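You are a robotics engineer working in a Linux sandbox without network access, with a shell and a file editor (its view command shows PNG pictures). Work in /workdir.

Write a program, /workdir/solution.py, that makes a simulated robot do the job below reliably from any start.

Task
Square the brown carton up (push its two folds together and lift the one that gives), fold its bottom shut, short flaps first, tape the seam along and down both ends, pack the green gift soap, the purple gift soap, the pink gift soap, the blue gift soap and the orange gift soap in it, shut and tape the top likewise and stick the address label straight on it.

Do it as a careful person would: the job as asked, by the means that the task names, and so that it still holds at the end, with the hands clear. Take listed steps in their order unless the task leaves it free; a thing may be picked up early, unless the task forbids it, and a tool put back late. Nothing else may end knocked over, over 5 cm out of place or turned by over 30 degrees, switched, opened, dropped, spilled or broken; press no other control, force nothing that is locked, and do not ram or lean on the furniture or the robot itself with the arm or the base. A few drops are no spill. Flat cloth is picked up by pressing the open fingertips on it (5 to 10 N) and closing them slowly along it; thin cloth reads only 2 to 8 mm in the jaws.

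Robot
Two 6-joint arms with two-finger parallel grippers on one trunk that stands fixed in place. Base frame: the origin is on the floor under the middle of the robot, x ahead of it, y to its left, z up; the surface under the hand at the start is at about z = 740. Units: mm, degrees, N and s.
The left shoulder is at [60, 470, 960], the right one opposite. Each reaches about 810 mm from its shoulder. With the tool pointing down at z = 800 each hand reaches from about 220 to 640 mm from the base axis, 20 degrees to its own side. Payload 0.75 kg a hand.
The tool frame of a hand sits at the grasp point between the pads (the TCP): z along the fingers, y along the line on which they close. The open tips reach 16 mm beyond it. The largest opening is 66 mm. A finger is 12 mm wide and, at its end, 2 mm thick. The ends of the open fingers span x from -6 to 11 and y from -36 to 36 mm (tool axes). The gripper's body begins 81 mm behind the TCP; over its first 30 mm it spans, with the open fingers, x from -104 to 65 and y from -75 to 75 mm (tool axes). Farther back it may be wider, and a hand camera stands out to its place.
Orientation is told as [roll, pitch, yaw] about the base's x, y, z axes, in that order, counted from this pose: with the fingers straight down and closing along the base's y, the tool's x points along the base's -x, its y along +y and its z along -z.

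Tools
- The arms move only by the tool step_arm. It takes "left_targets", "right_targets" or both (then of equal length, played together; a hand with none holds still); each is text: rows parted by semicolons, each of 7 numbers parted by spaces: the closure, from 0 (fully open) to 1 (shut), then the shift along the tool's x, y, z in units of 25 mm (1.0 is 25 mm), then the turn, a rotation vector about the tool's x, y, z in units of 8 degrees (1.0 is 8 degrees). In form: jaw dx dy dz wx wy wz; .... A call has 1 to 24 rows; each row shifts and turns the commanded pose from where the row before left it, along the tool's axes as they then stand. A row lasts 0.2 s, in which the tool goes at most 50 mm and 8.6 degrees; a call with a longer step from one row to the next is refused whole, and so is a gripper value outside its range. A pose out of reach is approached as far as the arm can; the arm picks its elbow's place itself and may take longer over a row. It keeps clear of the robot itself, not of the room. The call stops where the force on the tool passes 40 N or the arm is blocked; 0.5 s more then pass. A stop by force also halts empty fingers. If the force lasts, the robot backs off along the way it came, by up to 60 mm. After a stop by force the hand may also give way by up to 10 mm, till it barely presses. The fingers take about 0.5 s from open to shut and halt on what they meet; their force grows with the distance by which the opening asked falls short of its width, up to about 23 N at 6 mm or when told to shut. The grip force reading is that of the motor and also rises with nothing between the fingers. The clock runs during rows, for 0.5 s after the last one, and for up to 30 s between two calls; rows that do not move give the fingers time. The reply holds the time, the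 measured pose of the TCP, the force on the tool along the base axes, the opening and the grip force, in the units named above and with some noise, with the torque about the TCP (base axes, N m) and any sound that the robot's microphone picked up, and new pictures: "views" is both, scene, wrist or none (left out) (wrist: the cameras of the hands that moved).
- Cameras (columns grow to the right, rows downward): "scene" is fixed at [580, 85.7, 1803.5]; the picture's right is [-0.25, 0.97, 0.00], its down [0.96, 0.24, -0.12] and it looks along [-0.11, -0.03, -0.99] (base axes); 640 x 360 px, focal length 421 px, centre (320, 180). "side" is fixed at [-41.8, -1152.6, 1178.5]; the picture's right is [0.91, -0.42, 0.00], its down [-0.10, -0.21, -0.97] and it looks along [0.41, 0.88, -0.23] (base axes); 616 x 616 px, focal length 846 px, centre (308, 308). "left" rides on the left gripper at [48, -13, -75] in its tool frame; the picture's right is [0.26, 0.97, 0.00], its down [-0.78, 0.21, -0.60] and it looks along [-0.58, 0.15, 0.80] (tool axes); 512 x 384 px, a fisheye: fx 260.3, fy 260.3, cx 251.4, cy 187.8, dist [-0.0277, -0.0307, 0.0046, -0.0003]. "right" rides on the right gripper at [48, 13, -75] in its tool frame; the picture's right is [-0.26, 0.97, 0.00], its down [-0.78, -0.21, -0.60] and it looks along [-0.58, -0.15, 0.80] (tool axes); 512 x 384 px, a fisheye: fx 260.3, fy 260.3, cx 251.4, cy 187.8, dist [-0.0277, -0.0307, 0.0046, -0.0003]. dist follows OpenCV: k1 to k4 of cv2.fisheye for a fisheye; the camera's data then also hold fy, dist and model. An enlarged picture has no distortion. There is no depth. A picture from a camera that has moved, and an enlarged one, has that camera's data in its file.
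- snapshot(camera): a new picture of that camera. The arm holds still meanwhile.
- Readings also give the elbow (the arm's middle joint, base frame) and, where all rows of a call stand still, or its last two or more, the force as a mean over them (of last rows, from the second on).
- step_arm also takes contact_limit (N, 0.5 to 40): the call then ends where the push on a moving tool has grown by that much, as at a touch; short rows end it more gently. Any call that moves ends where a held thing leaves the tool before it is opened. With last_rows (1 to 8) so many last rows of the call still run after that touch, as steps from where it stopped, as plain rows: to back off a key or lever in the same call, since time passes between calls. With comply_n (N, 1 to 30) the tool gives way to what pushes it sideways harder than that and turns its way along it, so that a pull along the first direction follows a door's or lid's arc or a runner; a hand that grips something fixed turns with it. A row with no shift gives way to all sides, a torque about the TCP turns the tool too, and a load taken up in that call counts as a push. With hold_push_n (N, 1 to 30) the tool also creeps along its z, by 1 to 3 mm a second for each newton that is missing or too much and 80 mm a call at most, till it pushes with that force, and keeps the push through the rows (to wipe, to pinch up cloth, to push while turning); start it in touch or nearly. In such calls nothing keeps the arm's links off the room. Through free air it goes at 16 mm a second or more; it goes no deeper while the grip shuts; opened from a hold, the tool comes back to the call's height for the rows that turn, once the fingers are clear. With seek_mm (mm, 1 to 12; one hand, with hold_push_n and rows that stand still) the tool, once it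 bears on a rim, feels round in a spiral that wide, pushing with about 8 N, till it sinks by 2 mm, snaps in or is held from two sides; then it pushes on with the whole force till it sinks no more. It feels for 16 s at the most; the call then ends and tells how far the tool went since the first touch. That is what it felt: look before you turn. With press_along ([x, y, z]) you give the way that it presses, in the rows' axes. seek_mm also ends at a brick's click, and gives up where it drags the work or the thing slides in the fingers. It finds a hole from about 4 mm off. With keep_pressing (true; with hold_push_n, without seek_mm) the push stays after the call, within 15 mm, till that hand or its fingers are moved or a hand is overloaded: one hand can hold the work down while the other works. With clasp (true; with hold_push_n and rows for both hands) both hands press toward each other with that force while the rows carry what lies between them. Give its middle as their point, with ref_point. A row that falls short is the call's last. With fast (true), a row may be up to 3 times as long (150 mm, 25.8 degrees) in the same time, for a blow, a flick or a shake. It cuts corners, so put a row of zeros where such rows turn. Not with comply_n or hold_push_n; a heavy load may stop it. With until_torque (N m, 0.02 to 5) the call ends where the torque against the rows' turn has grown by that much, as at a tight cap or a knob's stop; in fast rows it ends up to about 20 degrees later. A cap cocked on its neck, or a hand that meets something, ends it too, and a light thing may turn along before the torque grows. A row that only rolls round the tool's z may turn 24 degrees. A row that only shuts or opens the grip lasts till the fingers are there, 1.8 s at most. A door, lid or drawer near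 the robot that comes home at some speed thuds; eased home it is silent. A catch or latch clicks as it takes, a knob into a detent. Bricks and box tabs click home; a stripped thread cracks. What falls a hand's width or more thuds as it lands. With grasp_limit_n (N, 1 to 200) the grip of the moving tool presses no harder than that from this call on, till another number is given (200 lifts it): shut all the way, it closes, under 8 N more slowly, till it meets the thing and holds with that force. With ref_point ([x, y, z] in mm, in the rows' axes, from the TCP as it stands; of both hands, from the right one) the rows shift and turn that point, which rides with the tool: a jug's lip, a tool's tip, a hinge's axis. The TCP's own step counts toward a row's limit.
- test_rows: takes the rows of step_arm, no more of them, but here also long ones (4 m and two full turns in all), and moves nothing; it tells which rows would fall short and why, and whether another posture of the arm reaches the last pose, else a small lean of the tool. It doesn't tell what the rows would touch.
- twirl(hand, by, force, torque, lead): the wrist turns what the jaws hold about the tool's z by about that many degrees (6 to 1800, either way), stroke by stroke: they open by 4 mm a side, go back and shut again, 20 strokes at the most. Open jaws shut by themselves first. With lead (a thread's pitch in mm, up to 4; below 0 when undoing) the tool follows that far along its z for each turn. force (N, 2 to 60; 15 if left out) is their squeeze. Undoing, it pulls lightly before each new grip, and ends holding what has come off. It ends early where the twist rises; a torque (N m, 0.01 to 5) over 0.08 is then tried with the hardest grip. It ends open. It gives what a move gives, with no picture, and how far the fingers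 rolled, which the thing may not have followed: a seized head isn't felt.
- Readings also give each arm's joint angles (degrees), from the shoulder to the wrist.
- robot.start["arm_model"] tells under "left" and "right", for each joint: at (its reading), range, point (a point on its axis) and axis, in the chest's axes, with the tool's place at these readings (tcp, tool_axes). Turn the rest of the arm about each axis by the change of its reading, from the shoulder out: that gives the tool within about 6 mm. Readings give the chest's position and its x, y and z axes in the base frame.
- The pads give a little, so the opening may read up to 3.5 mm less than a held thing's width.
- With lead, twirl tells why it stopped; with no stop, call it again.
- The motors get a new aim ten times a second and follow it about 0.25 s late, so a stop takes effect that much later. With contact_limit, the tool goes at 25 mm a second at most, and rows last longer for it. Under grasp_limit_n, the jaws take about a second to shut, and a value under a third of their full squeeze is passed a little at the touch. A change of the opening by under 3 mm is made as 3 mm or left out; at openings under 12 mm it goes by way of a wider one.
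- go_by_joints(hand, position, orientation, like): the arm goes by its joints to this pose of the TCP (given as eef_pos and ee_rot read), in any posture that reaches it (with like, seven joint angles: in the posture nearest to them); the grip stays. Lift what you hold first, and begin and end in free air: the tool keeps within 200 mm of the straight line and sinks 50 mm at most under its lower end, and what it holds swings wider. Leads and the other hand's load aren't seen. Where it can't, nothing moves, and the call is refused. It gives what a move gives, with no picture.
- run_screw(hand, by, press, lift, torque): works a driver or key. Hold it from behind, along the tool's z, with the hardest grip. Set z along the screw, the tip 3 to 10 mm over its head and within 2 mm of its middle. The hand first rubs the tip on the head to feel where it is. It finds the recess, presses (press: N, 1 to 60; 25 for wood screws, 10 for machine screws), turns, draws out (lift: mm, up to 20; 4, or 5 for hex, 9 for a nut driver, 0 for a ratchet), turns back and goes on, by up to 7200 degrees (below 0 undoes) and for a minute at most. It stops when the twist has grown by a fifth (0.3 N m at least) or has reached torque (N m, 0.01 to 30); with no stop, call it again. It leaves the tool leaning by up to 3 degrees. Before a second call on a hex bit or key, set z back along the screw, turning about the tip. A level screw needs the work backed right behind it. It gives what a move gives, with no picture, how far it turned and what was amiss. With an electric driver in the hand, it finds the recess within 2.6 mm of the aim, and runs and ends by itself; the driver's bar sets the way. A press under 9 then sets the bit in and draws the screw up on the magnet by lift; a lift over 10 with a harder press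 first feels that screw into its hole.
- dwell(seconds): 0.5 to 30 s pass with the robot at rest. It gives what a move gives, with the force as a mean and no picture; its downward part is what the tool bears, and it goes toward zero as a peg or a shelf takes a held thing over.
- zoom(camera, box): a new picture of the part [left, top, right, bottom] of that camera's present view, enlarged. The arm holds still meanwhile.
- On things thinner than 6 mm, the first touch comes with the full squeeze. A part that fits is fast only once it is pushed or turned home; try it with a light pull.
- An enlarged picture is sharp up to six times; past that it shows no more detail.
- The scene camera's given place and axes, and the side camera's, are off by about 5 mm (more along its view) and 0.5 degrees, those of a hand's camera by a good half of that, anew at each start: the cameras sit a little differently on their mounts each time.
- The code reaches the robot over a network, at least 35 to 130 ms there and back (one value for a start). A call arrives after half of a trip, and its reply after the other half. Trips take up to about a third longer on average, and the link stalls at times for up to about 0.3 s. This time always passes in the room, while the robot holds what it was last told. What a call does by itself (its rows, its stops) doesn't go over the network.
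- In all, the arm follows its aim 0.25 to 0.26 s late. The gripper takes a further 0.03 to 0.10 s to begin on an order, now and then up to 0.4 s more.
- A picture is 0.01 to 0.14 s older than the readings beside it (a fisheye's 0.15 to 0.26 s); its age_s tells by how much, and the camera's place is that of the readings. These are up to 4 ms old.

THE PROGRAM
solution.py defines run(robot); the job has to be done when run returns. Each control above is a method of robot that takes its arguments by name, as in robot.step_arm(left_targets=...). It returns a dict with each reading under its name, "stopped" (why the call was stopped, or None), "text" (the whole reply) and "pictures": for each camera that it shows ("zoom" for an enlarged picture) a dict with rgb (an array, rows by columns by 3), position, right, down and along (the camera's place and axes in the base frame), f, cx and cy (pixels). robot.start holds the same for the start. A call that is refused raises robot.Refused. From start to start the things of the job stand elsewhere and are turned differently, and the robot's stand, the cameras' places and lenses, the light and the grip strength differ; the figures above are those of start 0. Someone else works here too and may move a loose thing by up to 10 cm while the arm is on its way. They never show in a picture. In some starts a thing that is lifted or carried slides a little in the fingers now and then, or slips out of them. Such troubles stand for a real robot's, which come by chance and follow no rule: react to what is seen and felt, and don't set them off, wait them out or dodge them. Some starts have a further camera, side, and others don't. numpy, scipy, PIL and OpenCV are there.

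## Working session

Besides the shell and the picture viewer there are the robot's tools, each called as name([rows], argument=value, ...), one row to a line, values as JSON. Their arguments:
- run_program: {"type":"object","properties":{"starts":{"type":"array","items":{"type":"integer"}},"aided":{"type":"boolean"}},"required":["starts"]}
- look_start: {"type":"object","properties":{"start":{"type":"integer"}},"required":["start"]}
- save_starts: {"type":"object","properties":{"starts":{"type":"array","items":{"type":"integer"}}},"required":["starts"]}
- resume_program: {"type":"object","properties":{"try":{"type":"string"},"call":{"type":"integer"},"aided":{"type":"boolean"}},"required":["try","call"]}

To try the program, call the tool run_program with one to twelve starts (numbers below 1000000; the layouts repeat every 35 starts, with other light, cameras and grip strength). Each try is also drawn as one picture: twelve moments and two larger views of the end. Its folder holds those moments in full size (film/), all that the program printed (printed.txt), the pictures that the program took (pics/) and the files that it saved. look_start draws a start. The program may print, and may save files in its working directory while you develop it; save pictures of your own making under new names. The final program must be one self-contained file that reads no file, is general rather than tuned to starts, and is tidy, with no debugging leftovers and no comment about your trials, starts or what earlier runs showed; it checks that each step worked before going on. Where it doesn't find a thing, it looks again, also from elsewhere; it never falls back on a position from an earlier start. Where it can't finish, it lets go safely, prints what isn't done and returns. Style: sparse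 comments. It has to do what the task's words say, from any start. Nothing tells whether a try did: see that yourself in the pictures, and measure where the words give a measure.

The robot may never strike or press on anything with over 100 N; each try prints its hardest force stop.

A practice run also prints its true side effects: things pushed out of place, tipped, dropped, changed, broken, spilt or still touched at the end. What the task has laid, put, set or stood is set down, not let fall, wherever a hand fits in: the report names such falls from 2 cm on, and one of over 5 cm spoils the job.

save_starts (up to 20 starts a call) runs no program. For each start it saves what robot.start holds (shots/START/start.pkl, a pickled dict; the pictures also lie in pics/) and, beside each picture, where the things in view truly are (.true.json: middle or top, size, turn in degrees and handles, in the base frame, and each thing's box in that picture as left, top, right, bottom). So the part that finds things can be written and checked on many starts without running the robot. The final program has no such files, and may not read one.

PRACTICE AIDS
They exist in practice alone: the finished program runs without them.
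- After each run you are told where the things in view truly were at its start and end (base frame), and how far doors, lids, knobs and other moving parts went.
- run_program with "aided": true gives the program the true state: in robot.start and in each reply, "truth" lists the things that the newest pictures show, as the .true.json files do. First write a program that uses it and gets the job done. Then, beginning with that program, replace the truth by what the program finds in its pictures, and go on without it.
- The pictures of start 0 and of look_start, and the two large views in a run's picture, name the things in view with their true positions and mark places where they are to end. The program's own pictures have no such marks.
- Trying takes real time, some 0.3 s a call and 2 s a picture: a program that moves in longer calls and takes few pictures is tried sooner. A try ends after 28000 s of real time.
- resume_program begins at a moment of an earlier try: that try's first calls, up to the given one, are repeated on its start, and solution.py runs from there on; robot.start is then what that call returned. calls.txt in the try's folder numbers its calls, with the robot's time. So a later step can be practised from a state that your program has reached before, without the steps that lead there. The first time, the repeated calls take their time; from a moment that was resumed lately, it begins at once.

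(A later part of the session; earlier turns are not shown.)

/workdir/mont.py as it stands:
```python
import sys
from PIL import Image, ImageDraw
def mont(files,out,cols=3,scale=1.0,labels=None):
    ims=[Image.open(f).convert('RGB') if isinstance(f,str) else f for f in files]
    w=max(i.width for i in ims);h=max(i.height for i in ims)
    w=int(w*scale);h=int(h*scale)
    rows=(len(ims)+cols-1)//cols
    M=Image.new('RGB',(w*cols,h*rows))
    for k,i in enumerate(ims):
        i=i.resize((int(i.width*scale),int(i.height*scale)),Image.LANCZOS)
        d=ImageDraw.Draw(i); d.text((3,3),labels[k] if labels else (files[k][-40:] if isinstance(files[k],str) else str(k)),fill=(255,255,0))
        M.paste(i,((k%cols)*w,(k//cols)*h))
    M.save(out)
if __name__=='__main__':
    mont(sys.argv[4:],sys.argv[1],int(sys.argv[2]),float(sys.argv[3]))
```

View /workdir/v/a.png

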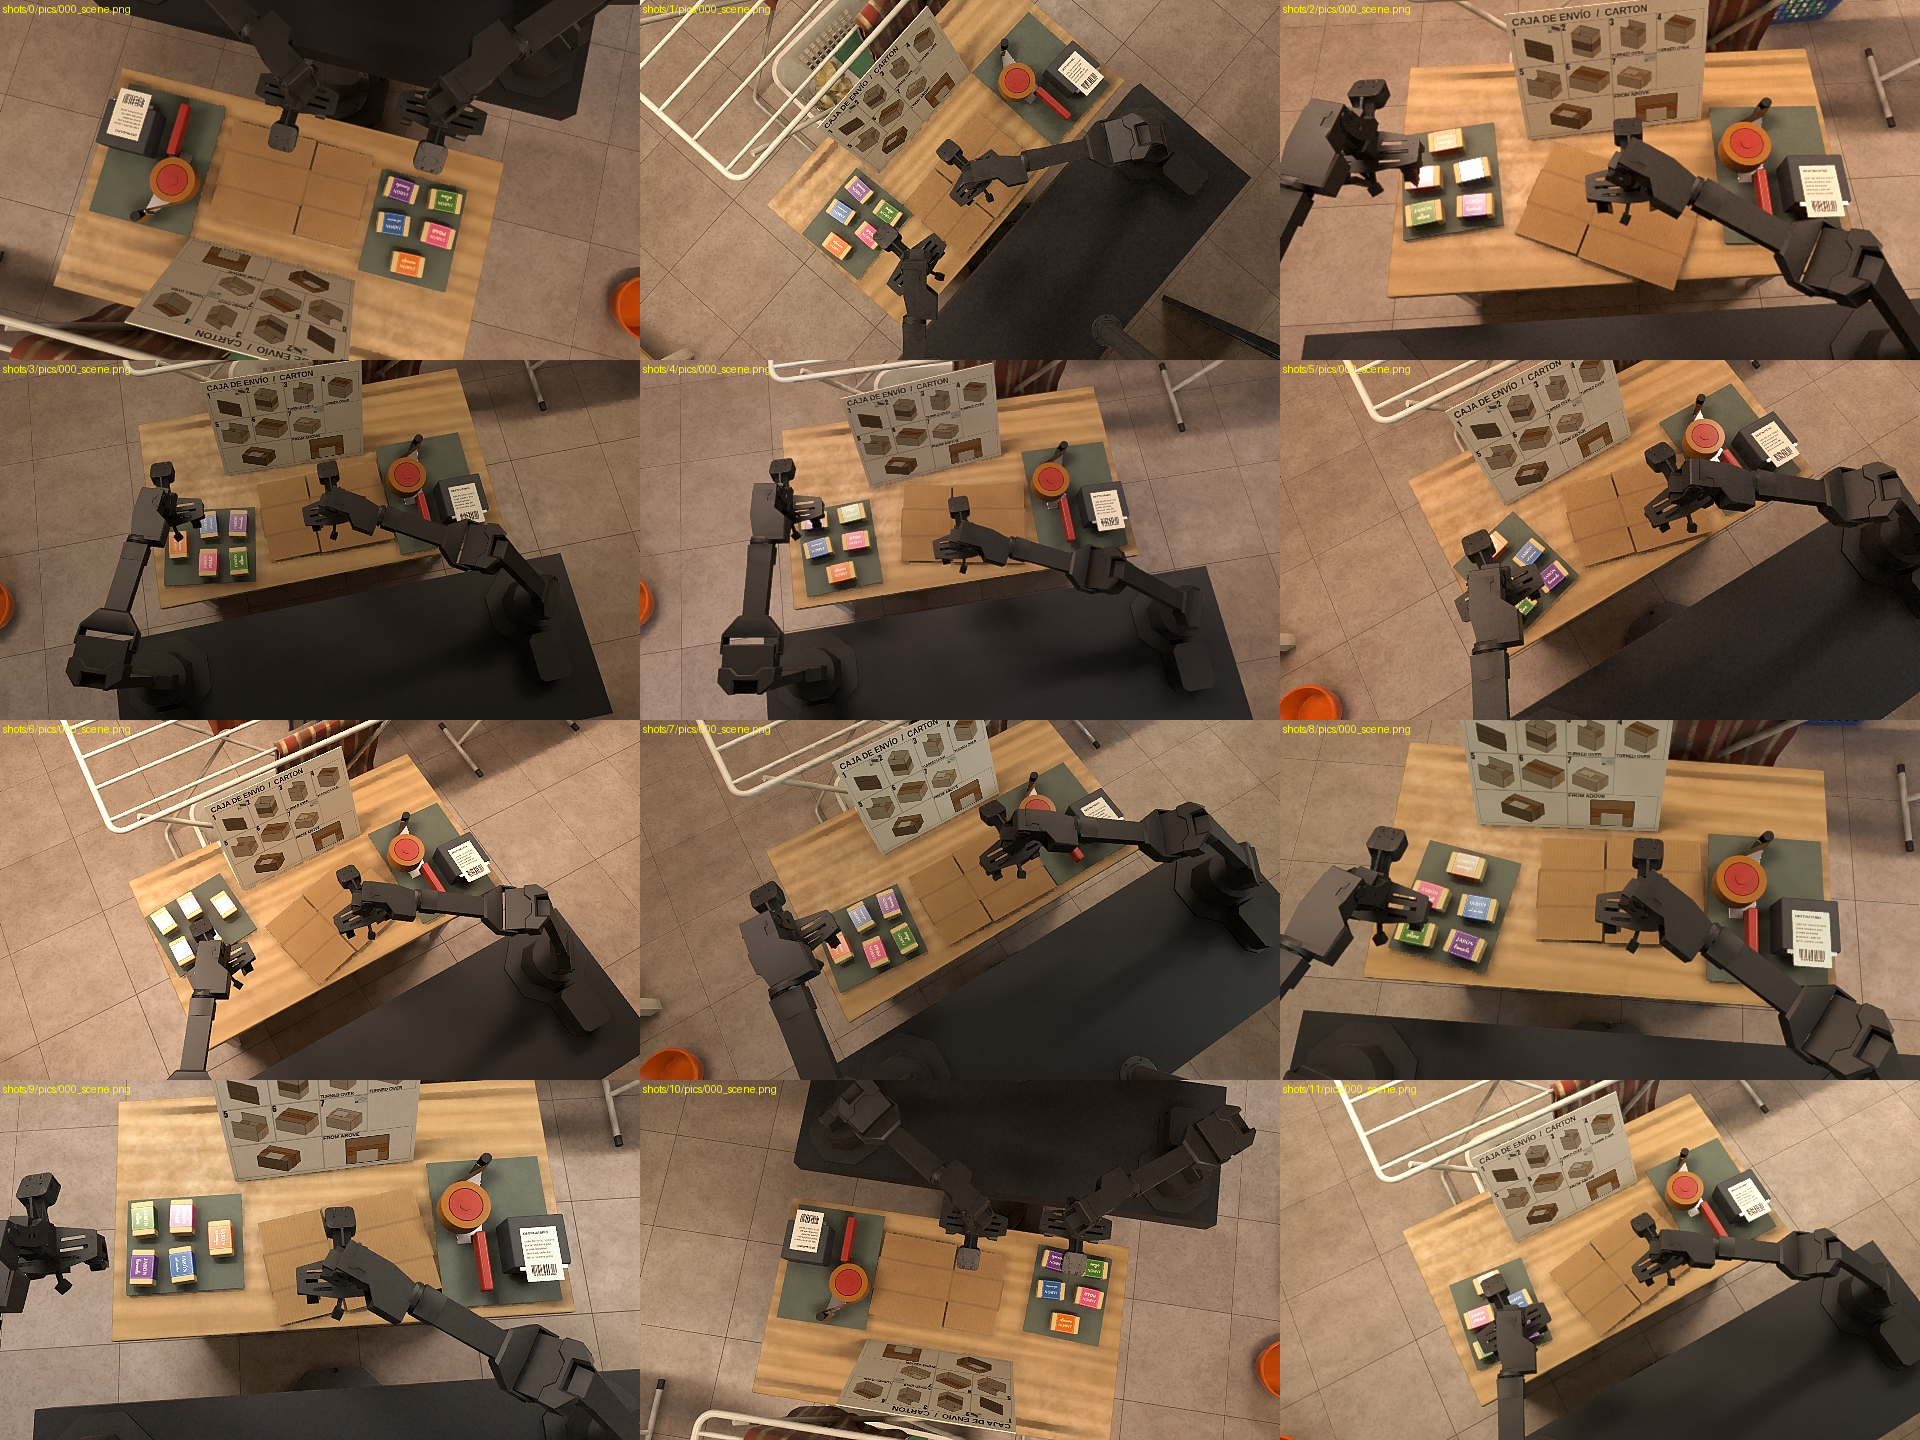

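View /workdir/v/b.png

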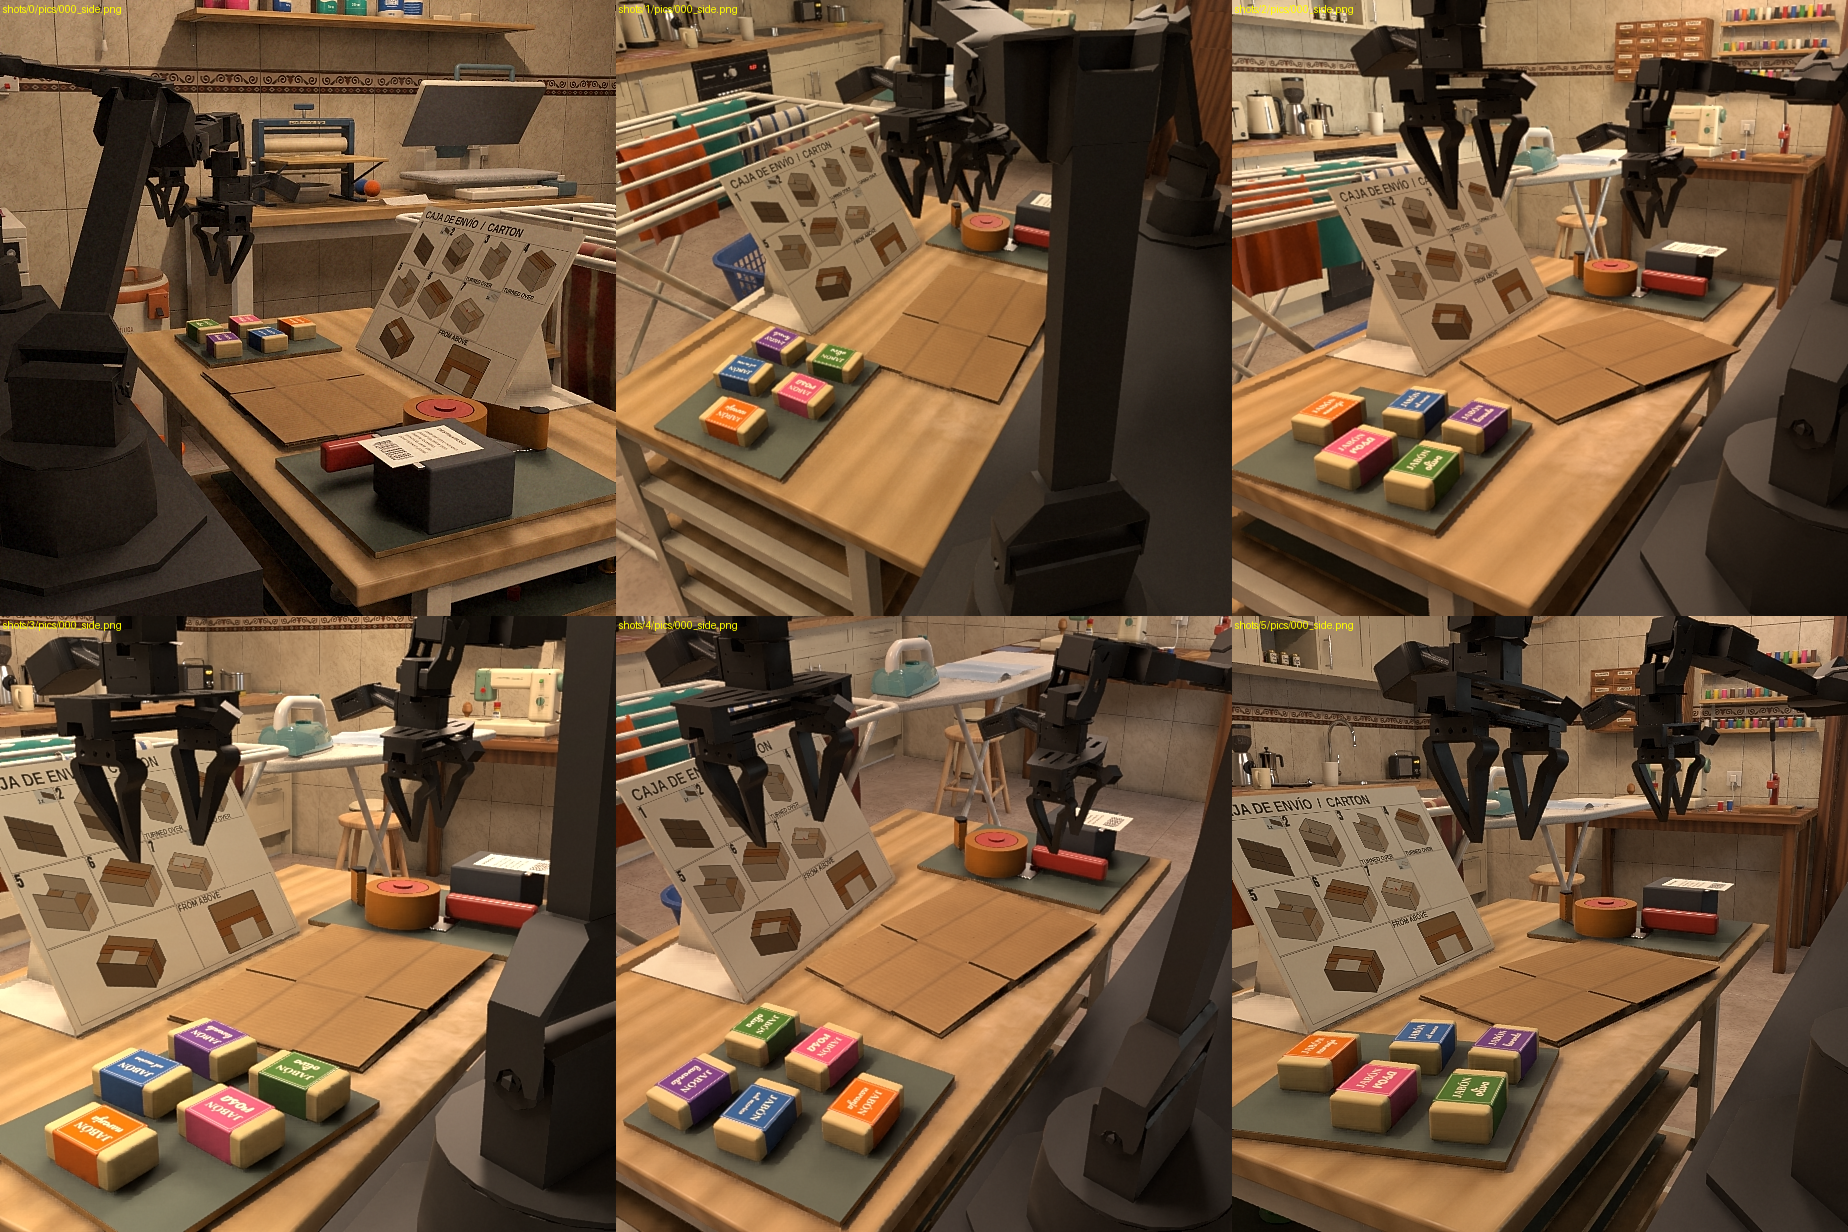

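```bash
cd /workdir; cat > tab.py <<'E'
import json,pickle,numpy as np
for i in range(35):
    T={}
    for c in ['scene','left','right','side']:
        try:
            for t in json.load(open(f'shots/{i}/pics/000_{c}.true.json'))['things']: T.setdefault(t['name'],t)
        except FileNotFoundError: pass
    d=pickle.load(open(f'shots/{i}/start.pkl','rb'))
    ins=T.get('brown carton inside',{})
    bw=T.get('brown carton back wall',{})
    lb=T.get('address label',{})
    s=[T[k] for k in T if 'soap' in k]
    print(i,'in',ins.get('top'),ins.get('size'),ins.get('yaw'),'bw',bw.get('centre'),bw.get('axis'),'lab',lb.get('centre'),lb.get('yaw'),lb.get('size'),'soap',np.mean([x['centre'] for x in s],0).round(),s[0]['yaw'],s[0]['size'],len(s), 'cam',d['pictures']['scene']['position'],d['pictures']['scene']['f'],d['chest position'])
    if i==0: print(list(T))
    names=globals().setdefault('names',set()); names|=set(T)
print(names)
E
python3 tab.py
cat > solution.py <<'E'
from PIL import Image
def run(robot):
    import numpy as np
    r=robot.start
    print(r.get('truth'))
    k=0
    for box in ([0,100,320,420],[280,180,500,400],[130,200,300,370],[20,320,200,500]):
        z=robot.zoom(camera='side',box=box)
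        print(z['text'][:500], z['pictures']['zoom']['rgb'].shape)
    for box in ([190,0,450,146],[420,70,580,230]):
        z=robot.zoom(camera='scene',box=box)
        print(z['text'][:500], z['pictures']['zoom']['rgb'].shape)
E
```

```text
0 in [455.0, 65.0, 818.0] [208.0, 138.0] -90.0 bw [495.0, -85.0, 751.0] [-1.0, 0.0, 0.0] lab [435.0, -421.0, 824.0] -90.0 [76.0, 114.0, 0.0] soap [513. 310. 764.] -87.0 [78.0, 50.0, 30.0] 5 cam [ 580.    85.7 1803.5] 421.4 [0.1, 0.1, 960.1]
['green gift soap', 'brown carton inside', 'purple gift soap', 'pink gift soap', 'blue gift soap', 'orange gift soap', 'address label', 'brown carton back bottom flap', 'brown carton front bottom flap', 'brown carton right bottom flap', 'brown carton left bottom flap', 'brown carton back wall', 'brown carton right wall', 'brown carton left wall', 'brown carton back top flap', 'brown carton front top flap']
1 in [311.0, 12.0, 818.0] [208.0, 138.0] -88.0 bw [355.0, -137.0, 751.0] [-1.0, -0.03, 0.0] lab [325.0, -515.0, 824.0] -91.0 [76.0, 114.0, 0.0] soap [537. 239. 764.] 5.0 [78.0, 50.0, 30.0] 5 cam [ 331.6   11.8 2212.2] 482.2 [-0.2, 0.0, 960.1]
2 in [409.0, 99.0, 818.0] [208.0, 138.0] -113.0 bw [386.0, -54.0, 751.0] [-0.92, 0.39, 0.0] lab [410.0, -429.0, 824.0] -92.0 [76.0, 114.0, 0.0] soap [499. 374. 764.] -81.0 [78.0, 50.0, 30.0] 5 cam [  55.7   58.2 1796.7] 494.5 [-0.0, -0.1, 959.9]
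3 in [405.0, 65.0, 818.0] [208.0, 138.0] -90.0 bw [445.0, -85.0, 751.0] [-1.0, 0.0, 0.0] lab [362.0, -396.0, 824.0] -90.0 [76.0, 114.0, 0.0] soap [405. 320. 761.] -5.0 [78.0, 50.0, 30.0] 6 cam [  17.5   99.8 2135.6] 494.5 [-0.1, -0.1, 959.9]
4 in [406.0, 109.0, 818.0] [208.0, 138.0] -100.0 bw [420.0, -46.0, 751.0] [-0.99, 0.17, 0.0] lab [380.0, -380.0, 824.0] -91.0 [76.0, 114.0, 0.0] soap [432. 403. 761.] 96.0 [78.0, 50.0, 30.0] 6 cam [ -19.4  119.3 2150.4] 494.5 [-0.0, 0.1, 959.8]
5 in [457.0, 68.0, 818.0] [208.0, 138.0] -104.0 bw [459.0, -87.0, 751.0] [-0.97, 0.25, 0.0] lab [421.0, -417.0, 824.0] -90.0 [76.0, 114.0, 0.0] soap [477. 348. 761.] -72.0 [78.0, 50.0, 30.0] 6 cam [ 208.7  248.  1770.6] 388.9 [-0.1, -0.1, 960.0]
6 in [420.0, -3.0, 818.0] [208.0, 138.0] -76.0 bw [496.0, -138.0, 751.0] [-0.97, -0.25, 0.0] lab [417.0, -476.0, 824.0] -91.0 [76.0, 114.0, 0.0] soap [647. 321. 764.] -171.0 [78.0, 50.0, 30.0] 5 cam [  48.2  223.2 2147.7] 494.5 [0.2, -0.1, 960.1]
7 in [371.0, 113.0, 818.0] [208.0, 138.0] -91.0 bw [408.0, -38.0, 751.0] [-1.0, 0.02, 0.0] lab [374.0, -345.0, 824.0] -90.0 [76.0, 114.0, 0.0] soap [432. 376. 764.] -2.0 [78.0, 50.0, 30.0] 5 cam [ 122.8  283.6 1768.5] 367.2 [0.1, 0.0, 959.8]
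8 in [446.0, 82.0, 818.0] [208.0, 138.0] -88.0 bw [492.0, -66.0, 751.0] [-1.0, -0.04, 0.0] lab [390.0, -383.0, 824.0] -90.0 [76.0, 114.0, 0.0] soap [414. 373. 761.] -98.0 [78.0, 50.0, 30.0] 6 cam [ 162.8   45.4 1810. ] 494.5 [0.1, -0.1, 959.9]
9 in [412.0, 38.0, 818.0] [208.0, 138.0] -80.0 bw [477.0, -103.0, 751.0] [-0.99, -0.17, 0.0] lab [423.0, -426.0, 824.0] -90.0 [76.0, 114.0, 0.0] soap [514. 354. 764.] -177.0 [78.0, 50.0, 30.0] 5 cam [ 211.8   52.  1827.8] 494.5 [0.1, -0.1, 960.0]
10 in [413.0, -67.0, 818.0] [208.0, 138.0] -92.0 bw [448.0, -219.0, 751.0] [-1.0, 0.03, 0.0] lab [366.0, -528.0, 824.0] -90.0 [76.0, 114.0, 0.0] soap [410. 234. 761.] -90.0 [78.0, 50.0, 30.0] 6 cam [ 595.8  -66.2 2174. ] 494.5 [-0.1, 0.3, 960.0]
11 in [414.0, 86.0, 818.0] [208.0, 138.0] -80.0 bw [479.0, -55.0, 751.0] [-0.98, -0.17, 0.0] lab [446.0, -379.0, 824.0] -92.0 [76.0, 114.0, 0.0] soap [498. 396. 764.] -93.0 [78.0, 50.0, 30.0] 5 cam [ 105.8  283.9 2128.4] 494.5 [0.2, 0.0, 960.1]
12 in [427.0, -18.0, 818.0] [208.0, 138.0] -97.0 bw [448.0, -171.0, 751.0] [-0.99, 0.12, 0.0] lab [376.0, -502.0, 824.0] -88.0 [76.0, 114.0, 0.0] soap [429. 249. 761.] -100.0 [78.0, 50.0, 30.0] 6 cam [ 168.   -19.  1806.2] 467.9 [-0.1, -0.0, 960.1]
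13 in [368.0, -6.0, 818.0] [208.0, 138.0] -96.0 bw [391.0, -160.0, 751.0] [-0.99, 0.11, 0.0] lab [368.0, -500.0, 824.0] -89.0 [76.0, 114.0, 0.0] soap [454. 240. 761.] -82.0 [78.0, 50.0, 30.0] 6 cam [ 189.9  135.3 1775.5] 370.1 [0.1, 0.0, 960.1]
14 in [435.0, 93.0, 818.0] [208.0, 138.0] -85.0 bw [488.0, -52.0, 751.0] [-1.0, -0.09, 0.0] lab [418.0, -384.0, 824.0] -89.0 [76.0, 114.0, 0.0] soap [484. 405. 761.] -164.0 [78.0, 50.0, 30.0] 6 cam [ 220.3   45.  1837. ] 494.5 [-0.2, 0.0, 960.0]
15 in [368.0, 4.0, 818.0] [208.0, 138.0] -77.0 bw [441.0, -133.0, 751.0] [-0.97, -0.23, 0.0] lab [343.0, -479.0, 824.0] -88.0 [76.0, 114.0, 0.0] soap [522. 302. 764.] 82.0 [78.0, 50.0, 30.0] 5 cam [ 550.4  124.6 1833.3] 372.1 [0.1, -0.2, 959.9]
16 in [371.0, 89.0, 818.0] [208.0, 138.0] -88.0 bw [416.0, -60.0, 751.0] [-1.0, -0.03, 0.0] lab [327.0, -374.0, 824.0] -90.0 [76.0, 114.0, 0.0] soap [391. 376. 761.] -91.0 [78.0, 50.0, 30.0] 6 cam [ 122.2  210.9 1785.1] 416.1 [-0.1, 0.1, 960.0]
17 in [437.0, 108.0, 818.0] [208.0, 138.0] -88.0 bw [482.0, -41.0, 751.0] [-1.0, -0.03, 0.0] lab [367.0, -367.0, 824.0] -88.0 [76.0, 114.0, 0.0] soap [430. 393. 764.] -75.0 [78.0, 50.0, 30.0] 5 cam [ -57.5 -167.6 2082.7] 494.5 [-0.2, 0.0, 960.0]
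18 in [306.0, 69.0, 818.0] [208.0, 138.0] -87.0 bw [353.0, -78.0, 751.0] [-1.0, -0.05, 0.0] lab [331.0, -425.0, 824.0] -93.0 [76.0, 114.0, 0.0] soap [460. 344. 764.] -86.0 [78.0, 50.0, 30.0] 5 cam [ 105.9  226.  1796.3] 460.8 [-0.1, 0.1, 960.1]
19 in [434.0, 138.0, 818.0] [208.0, 138.0] -92.0 bw None None lab [430.0, -325.0, 824.0] -91.0 [76.0, 114.0, 0.0] soap [484. 412. 761.] -92.0 [78.0, 50.0, 30.0] 6 cam [ 222.5  -25.1 1903.3] 442.0 [0.0, 0.0, 960.1]
20 in [438.0, 70.0, 818.0] [208.0, 138.0] -85.0 bw [491.0, -76.0, 751.0] [-1.0, -0.09, 0.0] lab [372.0, -438.0, 824.0] -89.0 [76.0, 114.0, 0.0] soap [538. 352. 761.] 100.0 [78.0, 50.0, 30.0] 6 cam [ 132.3  106.  1824. ] 483.0 [0.2, 0.2, 960.1]
21 in [374.0, 77.0, 818.0] [208.0, 138.0] -94.0 bw [404.0, -75.0, 751.0] [-1.0, 0.06, 0.0] lab [371.0, -405.0, 824.0] -88.0 [76.0, 114.0, 0.0] soap [490. 333. 764.] 84.0 [78.0, 50.0, 30.0] 5 cam [ 103.     4.4 1791.9] 494.5 [-0.1, -0.1, 960.2]
22 in [404.0, 90.0, 818.0] [208.0, 138.0] -68.0 bw [498.0, -34.0, 751.0] [-0.92, -0.38, 0.0] lab [419.0, -387.0, 824.0] -90.0 [76.0, 114.0, 0.0] soap [611. 410. 764.] -75.0 [78.0, 50.0, 30.0] 5 cam [ 153.2    8.6 1824.3] 410.0 [0.2, 0.1, 960.1]
23 in [422.0, 95.0, 818.0] [208.0, 138.0] -92.0 bw [456.0, -56.0, 751.0] [-1.0, 0.04, 0.0] lab [364.0, -383.0, 824.0] -91.0 [76.0, 114.0, 0.0] soap [417. 370. 764.] -78.0 [78.0, 50.0, 30.0] 5 cam [ 520.5  147.9 1820. ] 469.0 [0.0, -0.1, 960.0]
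24 in [324.0, 80.0, 818.0] [208.0, 138.0] -76.0 bw [398.0, -56.0, 751.0] [-0.97, -0.24, 0.0] lab [318.0, -402.0, 824.0] -93.0 [76.0, 114.0, 0.0] soap [448. 350. 764.] -88.0 [78.0, 50.0, 30.0] 5 cam [  66.    11.1 1802.9] 470.8 [-0.1, 0.1, 960.1]
25 in [359.0, 133.0, 818.0] [208.0, 138.0] -85.0 bw [411.0, -13.0, 751.0] [-1.0, -0.08, 0.0] lab [331.0, -388.0, 824.0] -90.0 [76.0, 114.0, 0.0] soap [462. 381. 761.] -88.0 [78.0, 50.0, 30.0] 6 cam [ 160.1  233.2 1802.8] 452.7 [-0.1, 0.0, 960.2]
26 in [364.0, 143.0, 818.0] [208.0, 138.0] -66.0 bw [461.0, 22.0, 751.0] [-0.91, -0.41, 0.0] lab [365.0, -337.0, 824.0] -89.0 [76.0, 114.0, 0.0] soap [459. 436. 761.] 73.0 [78.0, 50.0, 30.0] 6 cam [ 169.5  183.6 1816. ] 360.0 [0.1, -0.0, 960.0]
27 in [317.0, -57.0, 818.0] [208.0, 138.0] -88.0 bw [361.0, -205.0, 751.0] [-1.0, -0.03, 0.0] lab [335.0, -521.0, 824.0] -90.0 [76.0, 114.0, 0.0] soap [372. 242. 761.] -93.0 [78.0, 50.0, 30.0] 6 cam [  43.    21.2 1787.6] 472.4 [0.0, -0.2, 959.8]
28 in [427.0, -34.0, 818.0] [208.0, 138.0] -102.0 bw [434.0, -189.0, 751.0] [-0.98, 0.21, 0.0] lab [438.0, -535.0, 824.0] -87.0 [76.0, 114.0, 0.0] soap [534. 242. 764.] 80.0 [78.0, 50.0, 30.0] 5 cam [ 136.6  288.8 1989.1] 469.9 [-0.1, 0.0, 959.9]
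29 in [384.0, -14.0, 818.0] [208.0, 138.0] -90.0 bw [424.0, -164.0, 751.0] [-1.0, 0.0, 0.0] lab [318.0, -480.0, 824.0] -91.0 [76.0, 114.0, 0.0] soap [357. 276. 761.] -88.0 [78.0, 50.0, 30.0] 6 cam [ 592.3  110.2 1787.8] 494.5 [0.0, -0.2, 960.1]
30 in [312.0, 62.0, 818.0] [208.0, 138.0] -100.0 bw [325.0, -92.0, 751.0] [-0.99, 0.17, 0.0] lab [329.0, -418.0, 824.0] -88.0 [76.0, 114.0, 0.0] soap [396. 349. 764.] -103.0 [78.0, 50.0, 30.0] 5 cam [  72.5  -16.9 1810.5] 493.9 [-0.0, -0.1, 960.0]
31 in [375.0, 120.0, 818.0] [208.0, 138.0] -71.0 bw [461.0, -9.0, 751.0] [-0.95, -0.32, 0.0] lab [385.0, -371.0, 824.0] -90.0 [76.0, 114.0, 0.0] soap [618. 395. 764.] 6.0 [78.0, 50.0, 30.0] 5 cam [ 403.5  134.4 1871. ] 273.9 [0.0, -0.0, 960.0]
32 in [354.0, 59.0, 818.0] [208.0, 138.0] -86.0 bw [405.0, -87.0, 751.0] [-1.0, -0.08, 0.0] lab [319.0, -400.0, 824.0] -91.0 [76.0, 114.0, 0.0] soap [367. 323. 761.] -6.0 [78.0, 50.0, 30.0] 6 cam [  70.1  165.3 1813.7] 428.4 [-0.0, 0.1, 960.0]
33 in [436.0, 159.0, 818.0] [208.0, 138.0] -76.0 bw [511.0, 23.0, 751.0] [-0.97, -0.24, 0.0] lab [416.0, -311.0, 824.0] -90.0 [76.0, 114.0, 0.0] soap [483. 444. 761.] -2.0 [78.0, 50.0, 30.0] 6 cam [ 221.7 -177.  1777.1] 300.1 [-0.1, -0.1, 959.9]
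34 in [383.0, 7.0, 820.0] [208.0, 138.0] -82.0 bw [444.0, -136.0, 754.0] [-0.99, -0.14, 0.0] lab [365.0, -435.0, 824.0] -91.0 [76.0, 114.0, 0.0] soap [383. 325. 761.] 12.0 [78.0, 50.0, 30.0] 6 cam [ 427.9   76.8 1846.2] 494.5 [0.0, -0.1, 960.0]
{'green gift soap', 'tape board', 'brown carton back wall', 'brown carton right wall', 'address label', 'brown carton front bottom flap', 'red tape gun', 'blue gift soap', 'brown carton right top flap', 'soap board', 'label feeder', 'brown carton back bottom flap', 'brown carton front top flap', 'purple gift soap', 'brown carton left bottom flap', 'brown carton left wall', 'pink gift soap', 'brown carton back top flap', 'brown carton inside', 'orange gift soap', 'brown carton right bottom flap', 'brown carton left top flap', 'brown carton'}
```

run_program(starts=[9], aided=true)

```text
start 9: the program ran to its end; ended at 1 s after 6 calls; force stops 0; side effects: none; picture: runs/003_start9/film.png
truly, at the start (base frame, mm): brown carton middle [451.0, 45.0, 742.0], turned -80.0 degrees; green gift soap middle [569.0, 422.0, 764.0], turned -177.0 degrees; brown carton inside top [412.0, 38.0, 818.0], turned -80.0 degrees; purple gift soap middle [459.0, 421.0, 764.0], turned 176.0 degrees; pink gift soap middle [569.0, 337.0, 764.0], turned 178.0 degrees; blue gift soap middle [459.0, 336.0, 764.0], turned -175.0 degrees; orange gift soap middle [514.0, 252.0, 764.0], turned -178.0 degrees; address label middle [423.0, -426.0, 824.0], turned -90.0 degrees; brown carton left bottom flap middle [366.0, 66.0, 748.0], turned to 0.0 degrees (shut 90.0, open 0.0); brown carton front bottom flap middle [369.0, 31.0, 742.0], turned to 0.0 degrees (shut 90.0, open 0.0); brown carton left wall middle [445.0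, 80.0, 748.0], turned to 2.0 degrees (shut 90.0, open 0.0); brown carton back bottom flap middle [394.0, -117.0, 751.0], turned to 0.0 degrees (shut 90.0, open 0.0); brown carton back wall middle [477.0, -103.0, 751.0], turned to 178.0 degrees (shut 90.0, open 0.0); brown carton right bottom flap middle [404.0, -151.0, 744.0], turned to -0.0 degrees (shut 90.0, open 0.0); brown carton left top flap middle [524.0, 94.0, 748.0], turned to 0.0 degrees (shut 90.0, open 0.0); brown carton front top flap middle [534.0, 60.0, 742.0], turned to 0.0 degrees (shut 90.0, open 0.0)
truly, at the end (base frame, mm): brown carton middle [451.0, 45.0, 742.0], turned -80.0 degrees; green gift soap middle [569.0, 422.0, 764.0], turned -177.0 degrees; brown carton inside top [412.0, 38.0, 818.0], turned -80.0 degrees; purple gift soap middle [459.0, 421.0, 764.0], turned 176.0 degrees; pink gift soap middle [569.0, 337.0, 764.0], turned 178.0 degrees; blue gift soap middle [459.0, 336.0, 764.0], turned -175.0 degrees; orange gift soap middle [514.0, 252.0, 764.0], turned -178.0 degrees; address label middle [423.0, -426.0, 824.0], turned -90.0 degrees; brown carton left bottom flap middle [366.0, 66.0, 748.0], turned to 0.0 degrees (shut 90.0, open 0.0); brown carton front bottom flap middle [369.0, 31.0, 742.0], turned to 0.0 degrees (shut 90.0, open 0.0); brown carton left wall middle [445.0, 80.0, 748.0], turned to 2.0 degrees (shut 90.0, open 0.0); brown carton back bottom flap middle [394.0, -117.0, 751.0], turned to 0.0 degrees (shut 90.0, open 0.0); brown carton back wall middle [477.0, -103.0, 751.0], turned to 178.0 degrees (shut 90.0, open 0.0); brown carton right bottom flap middle [404.0, -151.0, 744.0], turned to -0.0 degrees (shut 90.0, open 0.0); brown carton left top flap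 middle [524.0, 94.0, 748.0], turned to 0.0 degrees (shut 90.0, open 0.0); brown carton front top flap middle [534.0, 60.0, 742.0], turned to 0.0 degrees (shut 90.0, open 0.0)
truly, parts that move: brown carton left bottom flap turns from 90 (shut) to 0 (open) degrees: 0 at the start, 0 to 0 on the way, 0 at the end; brown carton front bottom flap turns from 90 (shut) to 0 (open) degrees: 0 at the start, 0 to 0 on the way, 0 at the end; brown carton left wall turns from 90 (shut) to 0 (open) degrees: 2 at the start, 2 to 2 on the way, 2 at the end; brown carton back bottom flap turns from 90 (shut) to 0 (open) degrees: 0 at the start, 0 to 0 on the way, 0 at the end; brown carton back wall turns from 90 (shut) to 0 (open) degrees: 178 at the start, 178 to 178 on the way, 178 at the end; brown carton right bottom flap turns from 90 (shut) to 0 (open) degrees: -0 at the start, -0 to -0 on the way, -0 at the end; brown carton left top flap turns from 90 (shut) to 0 (open) degrees: 0 at the start, 0 to 0 on the way, 0 at the end; brown carton front top flap turns from 90 (shut) to 0 (open) degrees: 0 at the start, 0 to 0 on the way, 0 at the end
': [459.0, 336.0, 764.0], 'size': [78.0, 50.0, 30.0], 'yaw': -175.0, 'tilt': 0, 'foot_top_z': [749.0, 779.0]}, {'name': 'orange gift soap', 'centre': [514.0, 252.0, 764.0], 'size': [78.0, 50.0, 30.0], 'yaw': -178.0, 'tilt': 0, 'foot_top_z': [749.0, 779.0]}, {'name': 'address label', 'centre': [423.0, -426.0, 824.0], 'size': [76.0, 114.0, 0.0], 'yaw': -90.0, 'tilt': 0, 'foot_top_z': [823.0, 825.0]}, {'name': 'brown carton left bottom flap', 'centre': [366.0, 66.0, 748.0], 'handles': [[341.0, 37.0, 749.0]], 'moves': 'turns', 'axis': [0.17, -0.98, 0.03], 'pivot': [404.0, 73.0, 748.0], 'now': 0.0, 'shut_open': [90.0, 0.0]}, {'name': 'brown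 carton front bottom flap', 'centre': [369.0, 31.0, 742.0], 'handles': [[333.0, 61.0, 742.0]], 'moves': 'turns', 'axis': [-0.17, 0.99, 0.0], 'pivot': [406.0, 37.0, 742.0], 'now': 0.0, 'shut_open': [90.0, 0.0]}, {'name': 'brown carton left wall', 'centre': [445.0, 80.0, 748.0], 'moves': 'turns', 'axis': [-0.99, -0.17, 0.0], 'pivot': [458.0, 6.0, 749.0], 'now': 2.0, 'shut_open': [90.0, 0.0]}, {'name': 'brown carton back bottom flap', 'centre': [394.0, -117.0, 751.0], 'handles': [[371.0, -157.0, 751.0]], 'moves': 'turns', 'axis': [0.17, -0.99, 0.0], 'pivot': [432.0, -110.0, 751.0], 'now': 0.0, 'shut_open': [90.0, 0.0]}, {'name': 'brown carton back wall', 'centre': [477.0, -103.0, 751.0], 'moves': 'turns', 'axis': [-0.99, -0.17, 0.0], 'pivot': [496.0, -211.0, 749.0], 'now': 178.0, 'shut_open': [90.0, 0.0]}, {'name': 'brown carton right bottom flap', 'centre': [404.0, -151.0, 744.0], 'handles': [[371.0, -132.0, 744.0]], 'moves': 'turns', 'axis': [-0.17, 0.98, -0.03], 'pivot': [442.0, -144.0, 744.0], 'now': -0.0, 'shut_open': [90.0, 0.0]}, {'name': 'brown carton left top flap', 'centre': [524.0, 94.0, 748.0], 'handles': [[553.0, 99.0, 748.0]], 'moves': 'turns', 'axis': [-0.17, 0.98, -0.03], 'pivot': [486.0, 87.0, 748.0], 'now': 0.0, 'shut_open': [90.0, 0.0]}, {'name': 'brown carton front top flap', 'centre': [534.0, 60.0, 742.0], 'handles': [[563.0, 65.0, 742.0]], 'moves': 'turns', 'axis': [0.17, -0.99, 0.0], 'pivot': [496.0, 53.0, 742.0], 'now': 0.0, 'shut_open': [90.0, 0.0]}]
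1.93 times; it has an f, cx and cy of its own (616, 616, 3)
2.80 times; it has an f, cx and cy of its own (616, 616, 3)
3.62 times; it has an f, cx and cy of its own (616, 616, 3)
3.42 times; it has an f, cx and cy of its own (616, 616, 3)
2.46 times; it has an f, cx and cy of its own (360, 640, 3)
2.25 times; it has an f, cx and cy of its own (360, 640, 3)
```

```bash
cd /workdir; cat > tab2.py <<'E'
import json,pickle,numpy as np
for nm in ['red tape gun','tape board','soap board','label feeder','brown carton']:
  for i in range(35):
    T={}
    for c in ['scene','left','right','side']:
        try:
            for t in json.load(open(f'shots/{i}/pics/000_{c}.true.json'))['things']: T.setdefault(t['name'],t)
        except FileNotFoundError: pass
    if nm in T:
        t=dict(T[nm]); t.pop('box',0); print(i,t, 'lab', T.get('address label',{}).get('centre') if nm in('red tape gun','label feeder') else '')
E
python3 tab2.py | cut -c1-250 | awk 'NR<200' | head -70; ls -R runs | head -40
```

```text
19 {'name': 'red tape gun', 'centre': [520.0, -199.0, 778.0], 'size': [307.0, 125.0, 58.0], 'yaw': -1.0, 'tilt': 0, 'foot_top_z': [749.0, 807.0], 'handles': [[426.0, -216.0, 778.0]]} lab [430.0, -325.0, 824.0]
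23 {'name': 'red tape gun', 'centre': [455.0, -258.0, 778.0], 'size': [307.0, 125.0, 58.0], 'yaw': -1.0, 'tilt': 0, 'foot_top_z': [749.0, 807.0], 'handles': [[361.0, -274.0, 778.0]]} lab [364.0, -383.0, 824.0]
19 {'name': 'tape board', 'centre': [511.0, -259.0, 744.0], 'size': [260.0, 340.0, 9.0], 'yaw': -91.0, 'tilt': 0, 'foot_top_z': [740.0, 749.0]} lab 
3 {'name': 'soap board', 'centre': [407.0, 334.0, 744.0], 'size': [220.0, 260.0, 9.0], 'yaw': -9.0, 'tilt': 0, 'foot_top_z': [740.0, 749.0]} lab 
4 {'name': 'soap board', 'centre': [418.0, 402.0, 744.0], 'size': [220.0, 260.0, 9.0], 'yaw': 93.0, 'tilt': 0, 'foot_top_z': [740.0, 749.0]} lab 
5 {'name': 'soap board', 'centre': [490.0, 352.0, 744.0], 'size': [220.0, 260.0, 9.0], 'yaw': -75.0, 'tilt': 0, 'foot_top_z': [740.0, 749.0]} lab 
8 {'name': 'soap board', 'centre': [428.0, 370.0, 744.0], 'size': [220.0, 260.0, 9.0], 'yaw': -101.0, 'tilt': 0, 'foot_top_z': [740.0, 749.0]} lab 
10 {'name': 'soap board', 'centre': [424.0, 233.0, 744.0], 'size': [220.0, 260.0, 9.0], 'yaw': -93.0, 'tilt': 0, 'foot_top_z': [740.0, 749.0]} lab 
12 {'name': 'soap board', 'centre': [443.0, 246.0, 744.0], 'size': [220.0, 260.0, 9.0], 'yaw': -103.0, 'tilt': 0, 'foot_top_z': [740.0, 749.0]} lab 
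13 {'name': 'soap board', 'centre': [468.0, 241.0, 744.0], 'size': [220.0, 260.0, 9.0], 'yaw': -85.0, 'tilt': 0, 'foot_top_z': [740.0, 749.0]} lab 
14 {'name': 'soap board', 'centre': [487.0, 391.0, 744.0], 'size': [220.0, 260.0, 9.0], 'yaw': -167.0, 'tilt': 0, 'foot_top_z': [740.0, 749.0]} lab 
16 {'name': 'soap board', 'centre': [405.0, 375.0, 744.0], 'size': [220.0, 260.0, 9.0], 'yaw': -94.0, 'tilt': 0, 'foot_top_z': [740.0, 749.0]} lab 
19 {'name': 'soap board', 'centre': [498.0, 411.0, 744.0], 'size': [220.0, 260.0, 9.0], 'yaw': -95.0, 'tilt': 0, 'foot_top_z': [740.0, 749.0]} lab 
20 {'name': 'soap board', 'centre': [524.0, 351.0, 744.0], 'size': [220.0, 260.0, 9.0], 'yaw': 97.0, 'tilt': 0, 'foot_top_z': [740.0, 749.0]} lab 
25 {'name': 'soap board', 'centre': [476.0, 381.0, 744.0], 'size': [220.0, 260.0, 9.0], 'yaw': -91.0, 'tilt': 0, 'foot_top_z': [740.0, 749.0]} lab 
26 {'name': 'soap board', 'centre': [446.0, 441.0, 744.0], 'size': [220.0, 260.0, 9.0], 'yaw': 70.0, 'tilt': 0, 'foot_top_z': [740.0, 749.0]} lab 
27 {'name': 'soap board', 'centre': [386.0, 241.0, 744.0], 'size': [220.0, 260.0, 9.0], 'yaw': -96.0, 'tilt': 0, 'foot_top_z': [740.0, 749.0]} lab 
29 {'name': 'soap board', 'centre': [371.0, 276.0, 744.0], 'size': [220.0, 260.0, 9.0], 'yaw': -91.0, 'tilt': 0, 'foot_top_z': [740.0, 749.0]} lab 
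32 {'name': 'soap board', 'centre': [369.0, 337.0, 744.0], 'size': [220.0, 260.0, 9.0], 'yaw': -9.0, 'tilt': 0, 'foot_top_z': [740.0, 749.0]} lab 
33 {'name': 'soap board', 'centre': [484.0, 458.0, 744.0], 'size': [220.0, 260.0, 9.0], 'yaw': -5.0, 'tilt': 0, 'foot_top_z': [740.0, 749.0]} lab 
34 {'name': 'soap board', 'centre': [381.0, 339.0, 744.0], 'size': [220.0, 260.0, 9.0], 'yaw': 9.0, 'tilt': 0, 'foot_top_z': [740.0, 749.0]} lab 
19 {'name': 'label feeder', 'centre': [456.0, -325.0, 786.0], 'size': [120.0, 118.0, 75.0], 'yaw': -91.0, 'tilt': 0, 'foot_top_z': [749.0, 824.0]} lab [430.0, -325.0, 824.0]
1 {'name': 'brown carton', 'centre': [351.0, 13.0, 742.0], 'size': [220.0, 91.0, 4.0], 'yaw': -88.0, 'tilt': 0, 'foot_top_z': [740.0, 743.0]} lab 
2 {'name': 'brown carton', 'centre': [445.0, 83.0, 742.0], 'size': [220.0, 91.0, 4.0], 'yaw': -113.0, 'tilt': 0, 'foot_top_z': [740.0, 743.0]} lab 
3 {'name': 'brown carton', 'centre': [445.0, 65.0, 742.0], 'size': [220.0, 91.0, 4.0], 'yaw': -90.0, 'tilt': 0, 'foot_top_z': [740.0, 743.0]} lab 
4 {'name': 'brown carton', 'centre': [445.0, 102.0, 742.0], 'size': [220.0, 91.0, 4.0], 'yaw': -100.0, 'tilt': 0, 'foot_top_z': [740.0, 743.0]} lab 
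5 {'name': 'brown carton', 'centre': [496.0, 58.0, 742.0], 'size': [220.0, 91.0, 4.0], 'yaw': -104.0, 'tilt': 0, 'foot_top_z': [740.0, 743.0]} lab 
6 {'name': 'brown carton', 'centre': [459.0, 7.0, 742.0], 'size': [220.0, 91.0, 4.0], 'yaw': -76.0, 'tilt': 0, 'foot_top_z': [740.0, 743.0]} lab 
7 {'name': 'brown carton', 'centre': [411.0, 112.0, 742.0], 'size': [220.0, 91.0, 4.0], 'yaw': -91.0, 'tilt': 0, 'foot_top_z': [740.0, 743.0]} lab 
8 {'name': 'brown carton', 'centre': [486.0, 84.0, 742.0], 'size': [220.0, 91.0, 4.0], 'yaw': -88.0, 'tilt': 0, 'foot_top_z': [740.0, 743.0]} lab 
9 {'name': 'brown carton', 'centre': [451.0, 45.0, 742.0], 'size': [220.0, 91.0, 4.0], 'yaw': -80.0, 'tilt': 0, 'foot_top_z': [740.0, 743.0]} lab 
11 {'name': 'brown carton', 'centre': [453.0, 93.0, 742.0], 'size': [220.0, 91.0, 4.0], 'yaw': -80.0, 'tilt': 0, 'foot_top_z': [740.0, 743.0]} lab 
12 {'name': 'brown carton', 'centre': [466.0, -22.0, 742.0], 'size': [220.0, 91.0, 4.0], 'yaw': -97.0, 'tilt': 0, 'foot_top_z': [740.0, 743.0]} lab 
14 {'name': 'brown carton', 'centre': [474.0, 97.0, 742.0], 'size': [220.0, 91.0, 4.0], 'yaw': -85.0, 'tilt': 0, 'foot_top_z': [740.0, 743.0]} lab 
15 {'name': 'brown carton', 'centre': [406.0, 13.0, 742.0], 'size': [220.0, 91.0, 4.0], 'yaw': -77.0, 'tilt': 0, 'foot_top_z': [740.0, 743.0]} lab 
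16 {'name': 'brown carton', 'centre': [411.0, 90.0, 742.0], 'size': [220.0, 91.0, 4.0], 'yaw': -88.0, 'tilt': 0, 'foot_top_z': [740.0, 743.0]} lab 
17 {'name': 'brown carton', 'centre': [477.0, 109.0, 742.0], 'size': [220.0, 91.0, 4.0], 'yaw': -88.0, 'tilt': 0, 'foot_top_z': [740.0, 743.0]} lab 
18 {'name': 'brown carton', 'centre': [345.0, 71.0, 742.0], 'size': [220.0, 91.0, 4.0], 'yaw': -87.0, 'tilt': 0, 'foot_top_z': [740.0, 743.0]} lab 
19 {'name': 'brown carton', 'centre': [474.0, 137.0, 742.0], 'size': [220.0, 91.0, 4.0], 'yaw': -92.0, 'tilt': 0, 'foot_top_z': [740.0, 743.0]} lab 
20 {'name': 'brown carton', 'centre': [478.0, 74.0, 742.0], 'size': [220.0, 91.0, 4.0], 'yaw': -85.0, 'tilt': 0, 'foot_top_z': [740.0, 743.0]} lab 
21 {'name': 'brown carton', 'centre': [414.0, 74.0, 742.0], 'size': [220.0, 91.0, 4.0], 'yaw': -94.0, 'tilt': 0, 'foot_top_z': [740.0, 743.0]} lab 
22 {'name': 'brown carton', 'centre': [441.0, 105.0, 742.0], 'size': [220.0, 91.0, 4.0], 'yaw': -68.0, 'tilt': 0, 'foot_top_z': [740.0, 743.0]} lab 
23 {'name': 'brown carton', 'centre': [462.0, 94.0, 742.0], 'size': [220.0, 91.0, 4.0], 'yaw': -92.0, 'tilt': 0, 'foot_top_z': [740.0, 743.0]} lab 
24 {'name': 'brown carton', 'centre': [362.0, 89.0, 742.0], 'size': [220.0, 91.0, 4.0], 'yaw': -76.0, 'tilt': 0, 'foot_top_z': [740.0, 743.0]} lab 
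25 {'name': 'brown carton', 'centre': [398.0, 137.0, 742.0], 'size': [220.0, 91.0, 4.0], 'yaw': -85.0, 'tilt': 0, 'foot_top_z': [740.0, 743.0]} lab 
26 {'name': 'brown carton', 'centre': [401.0, 159.0, 742.0], 'size': [220.0, 91.0, 4.0], 'yaw': -66.0, 'tilt': 0, 'foot_top_z': [740.0, 743.0]} lab 
27 {'name': 'brown carton', 'centre': [356.0, -56.0, 742.0], 'size': [220.0, 91.0, 4.0], 'yaw': -88.0, 'tilt': 0, 'foot_top_z': [740.0, 743.0]} lab 
28 {'name': 'brown carton', 'centre': [466.0, -43.0, 742.0], 'size': [220.0, 91.0, 4.0], 'yaw': -102.0, 'tilt': 0, 'foot_top_z': [740.0, 743.0]} lab 
29 {'name': 'brown carton', 'centre': [423.0, -14.0, 742.0], 'size': [220.0, 91.0, 4.0], 'yaw': -90.0, 'tilt': 0, 'foot_top_z': [740.0, 743.0]} lab 
30 {'name': 'brown carton', 'centre': [351.0, 55.0, 742.0], 'size': [220.0, 91.0, 4.0], 'yaw': -100.0, 'tilt': 0, 'foot_top_z': [740.0, 743.0]} lab 
31 {'name': 'brown carton', 'centre': [412.0, 133.0, 742.0], 'size': [220.0, 91.0, 4.0], 'yaw': -71.0, 'tilt': 0, 'foot_top_z': [740.0, 743.0]} lab 
32 {'name': 'brown carton', 'centre': [394.0, 62.0, 742.0], 'size': [220.0, 91.0, 4.0], 'yaw': -86.0, 'tilt': 0, 'foot_top_z': [740.0, 743.0]} lab 
33 {'name': 'brown carton', 'centre': [475.0, 168.0, 742.0], 'size': [220.0, 91.0, 4.0], 'yaw': -76.0, 'tilt': 0, 'foot_top_z': [740.0, 743.0]} lab 
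34 {'name': 'brown carton', 'centre': [422.0, 12.0, 743.0], 'size': [220.0, 91.0, 4.0], 'yaw': -82.0, 'tilt': 1, 'foot_top_z': [740.0, 746.0]} lab 
runs:
003_start9

runs/003_start9:
calls.txt
film
film.png
pics
printed.txt
solution.py

runs/003_start9/film:
00_0s.png
01_0s.png
02_0s.png
03_0s.png
04_0s.png
05_0s.png
06_1s.png
07_1s.png
08_1s.png
09_1s.png
10_1s.png
11_1s.png

runs/003_start9/pics:
000_left.json
000_left.png
000_right.json
000_right.png
000_scene.json
000_scene.png
000_side.json
000_side.png
001_zoom.json
001_zoom.png
002_zoom.json
002_zoom.png
003_zoom.json
003_zoom.png
```

```bash
cd /workdir; python3 mont.py v/a.png 3 1 runs/003_start9/pics/00{0_side,1_zoom,2_zoom,3_zoom,4_zoom,5_zoom}.png; cat runs/003_start9/calls.txt
```

```text
1 0.1 s zoom
2 0.2 s zoom
3 0.3 s zoom
4 0.4 s zoom
5 0.5 s zoom
6 0.6 s zoom
```

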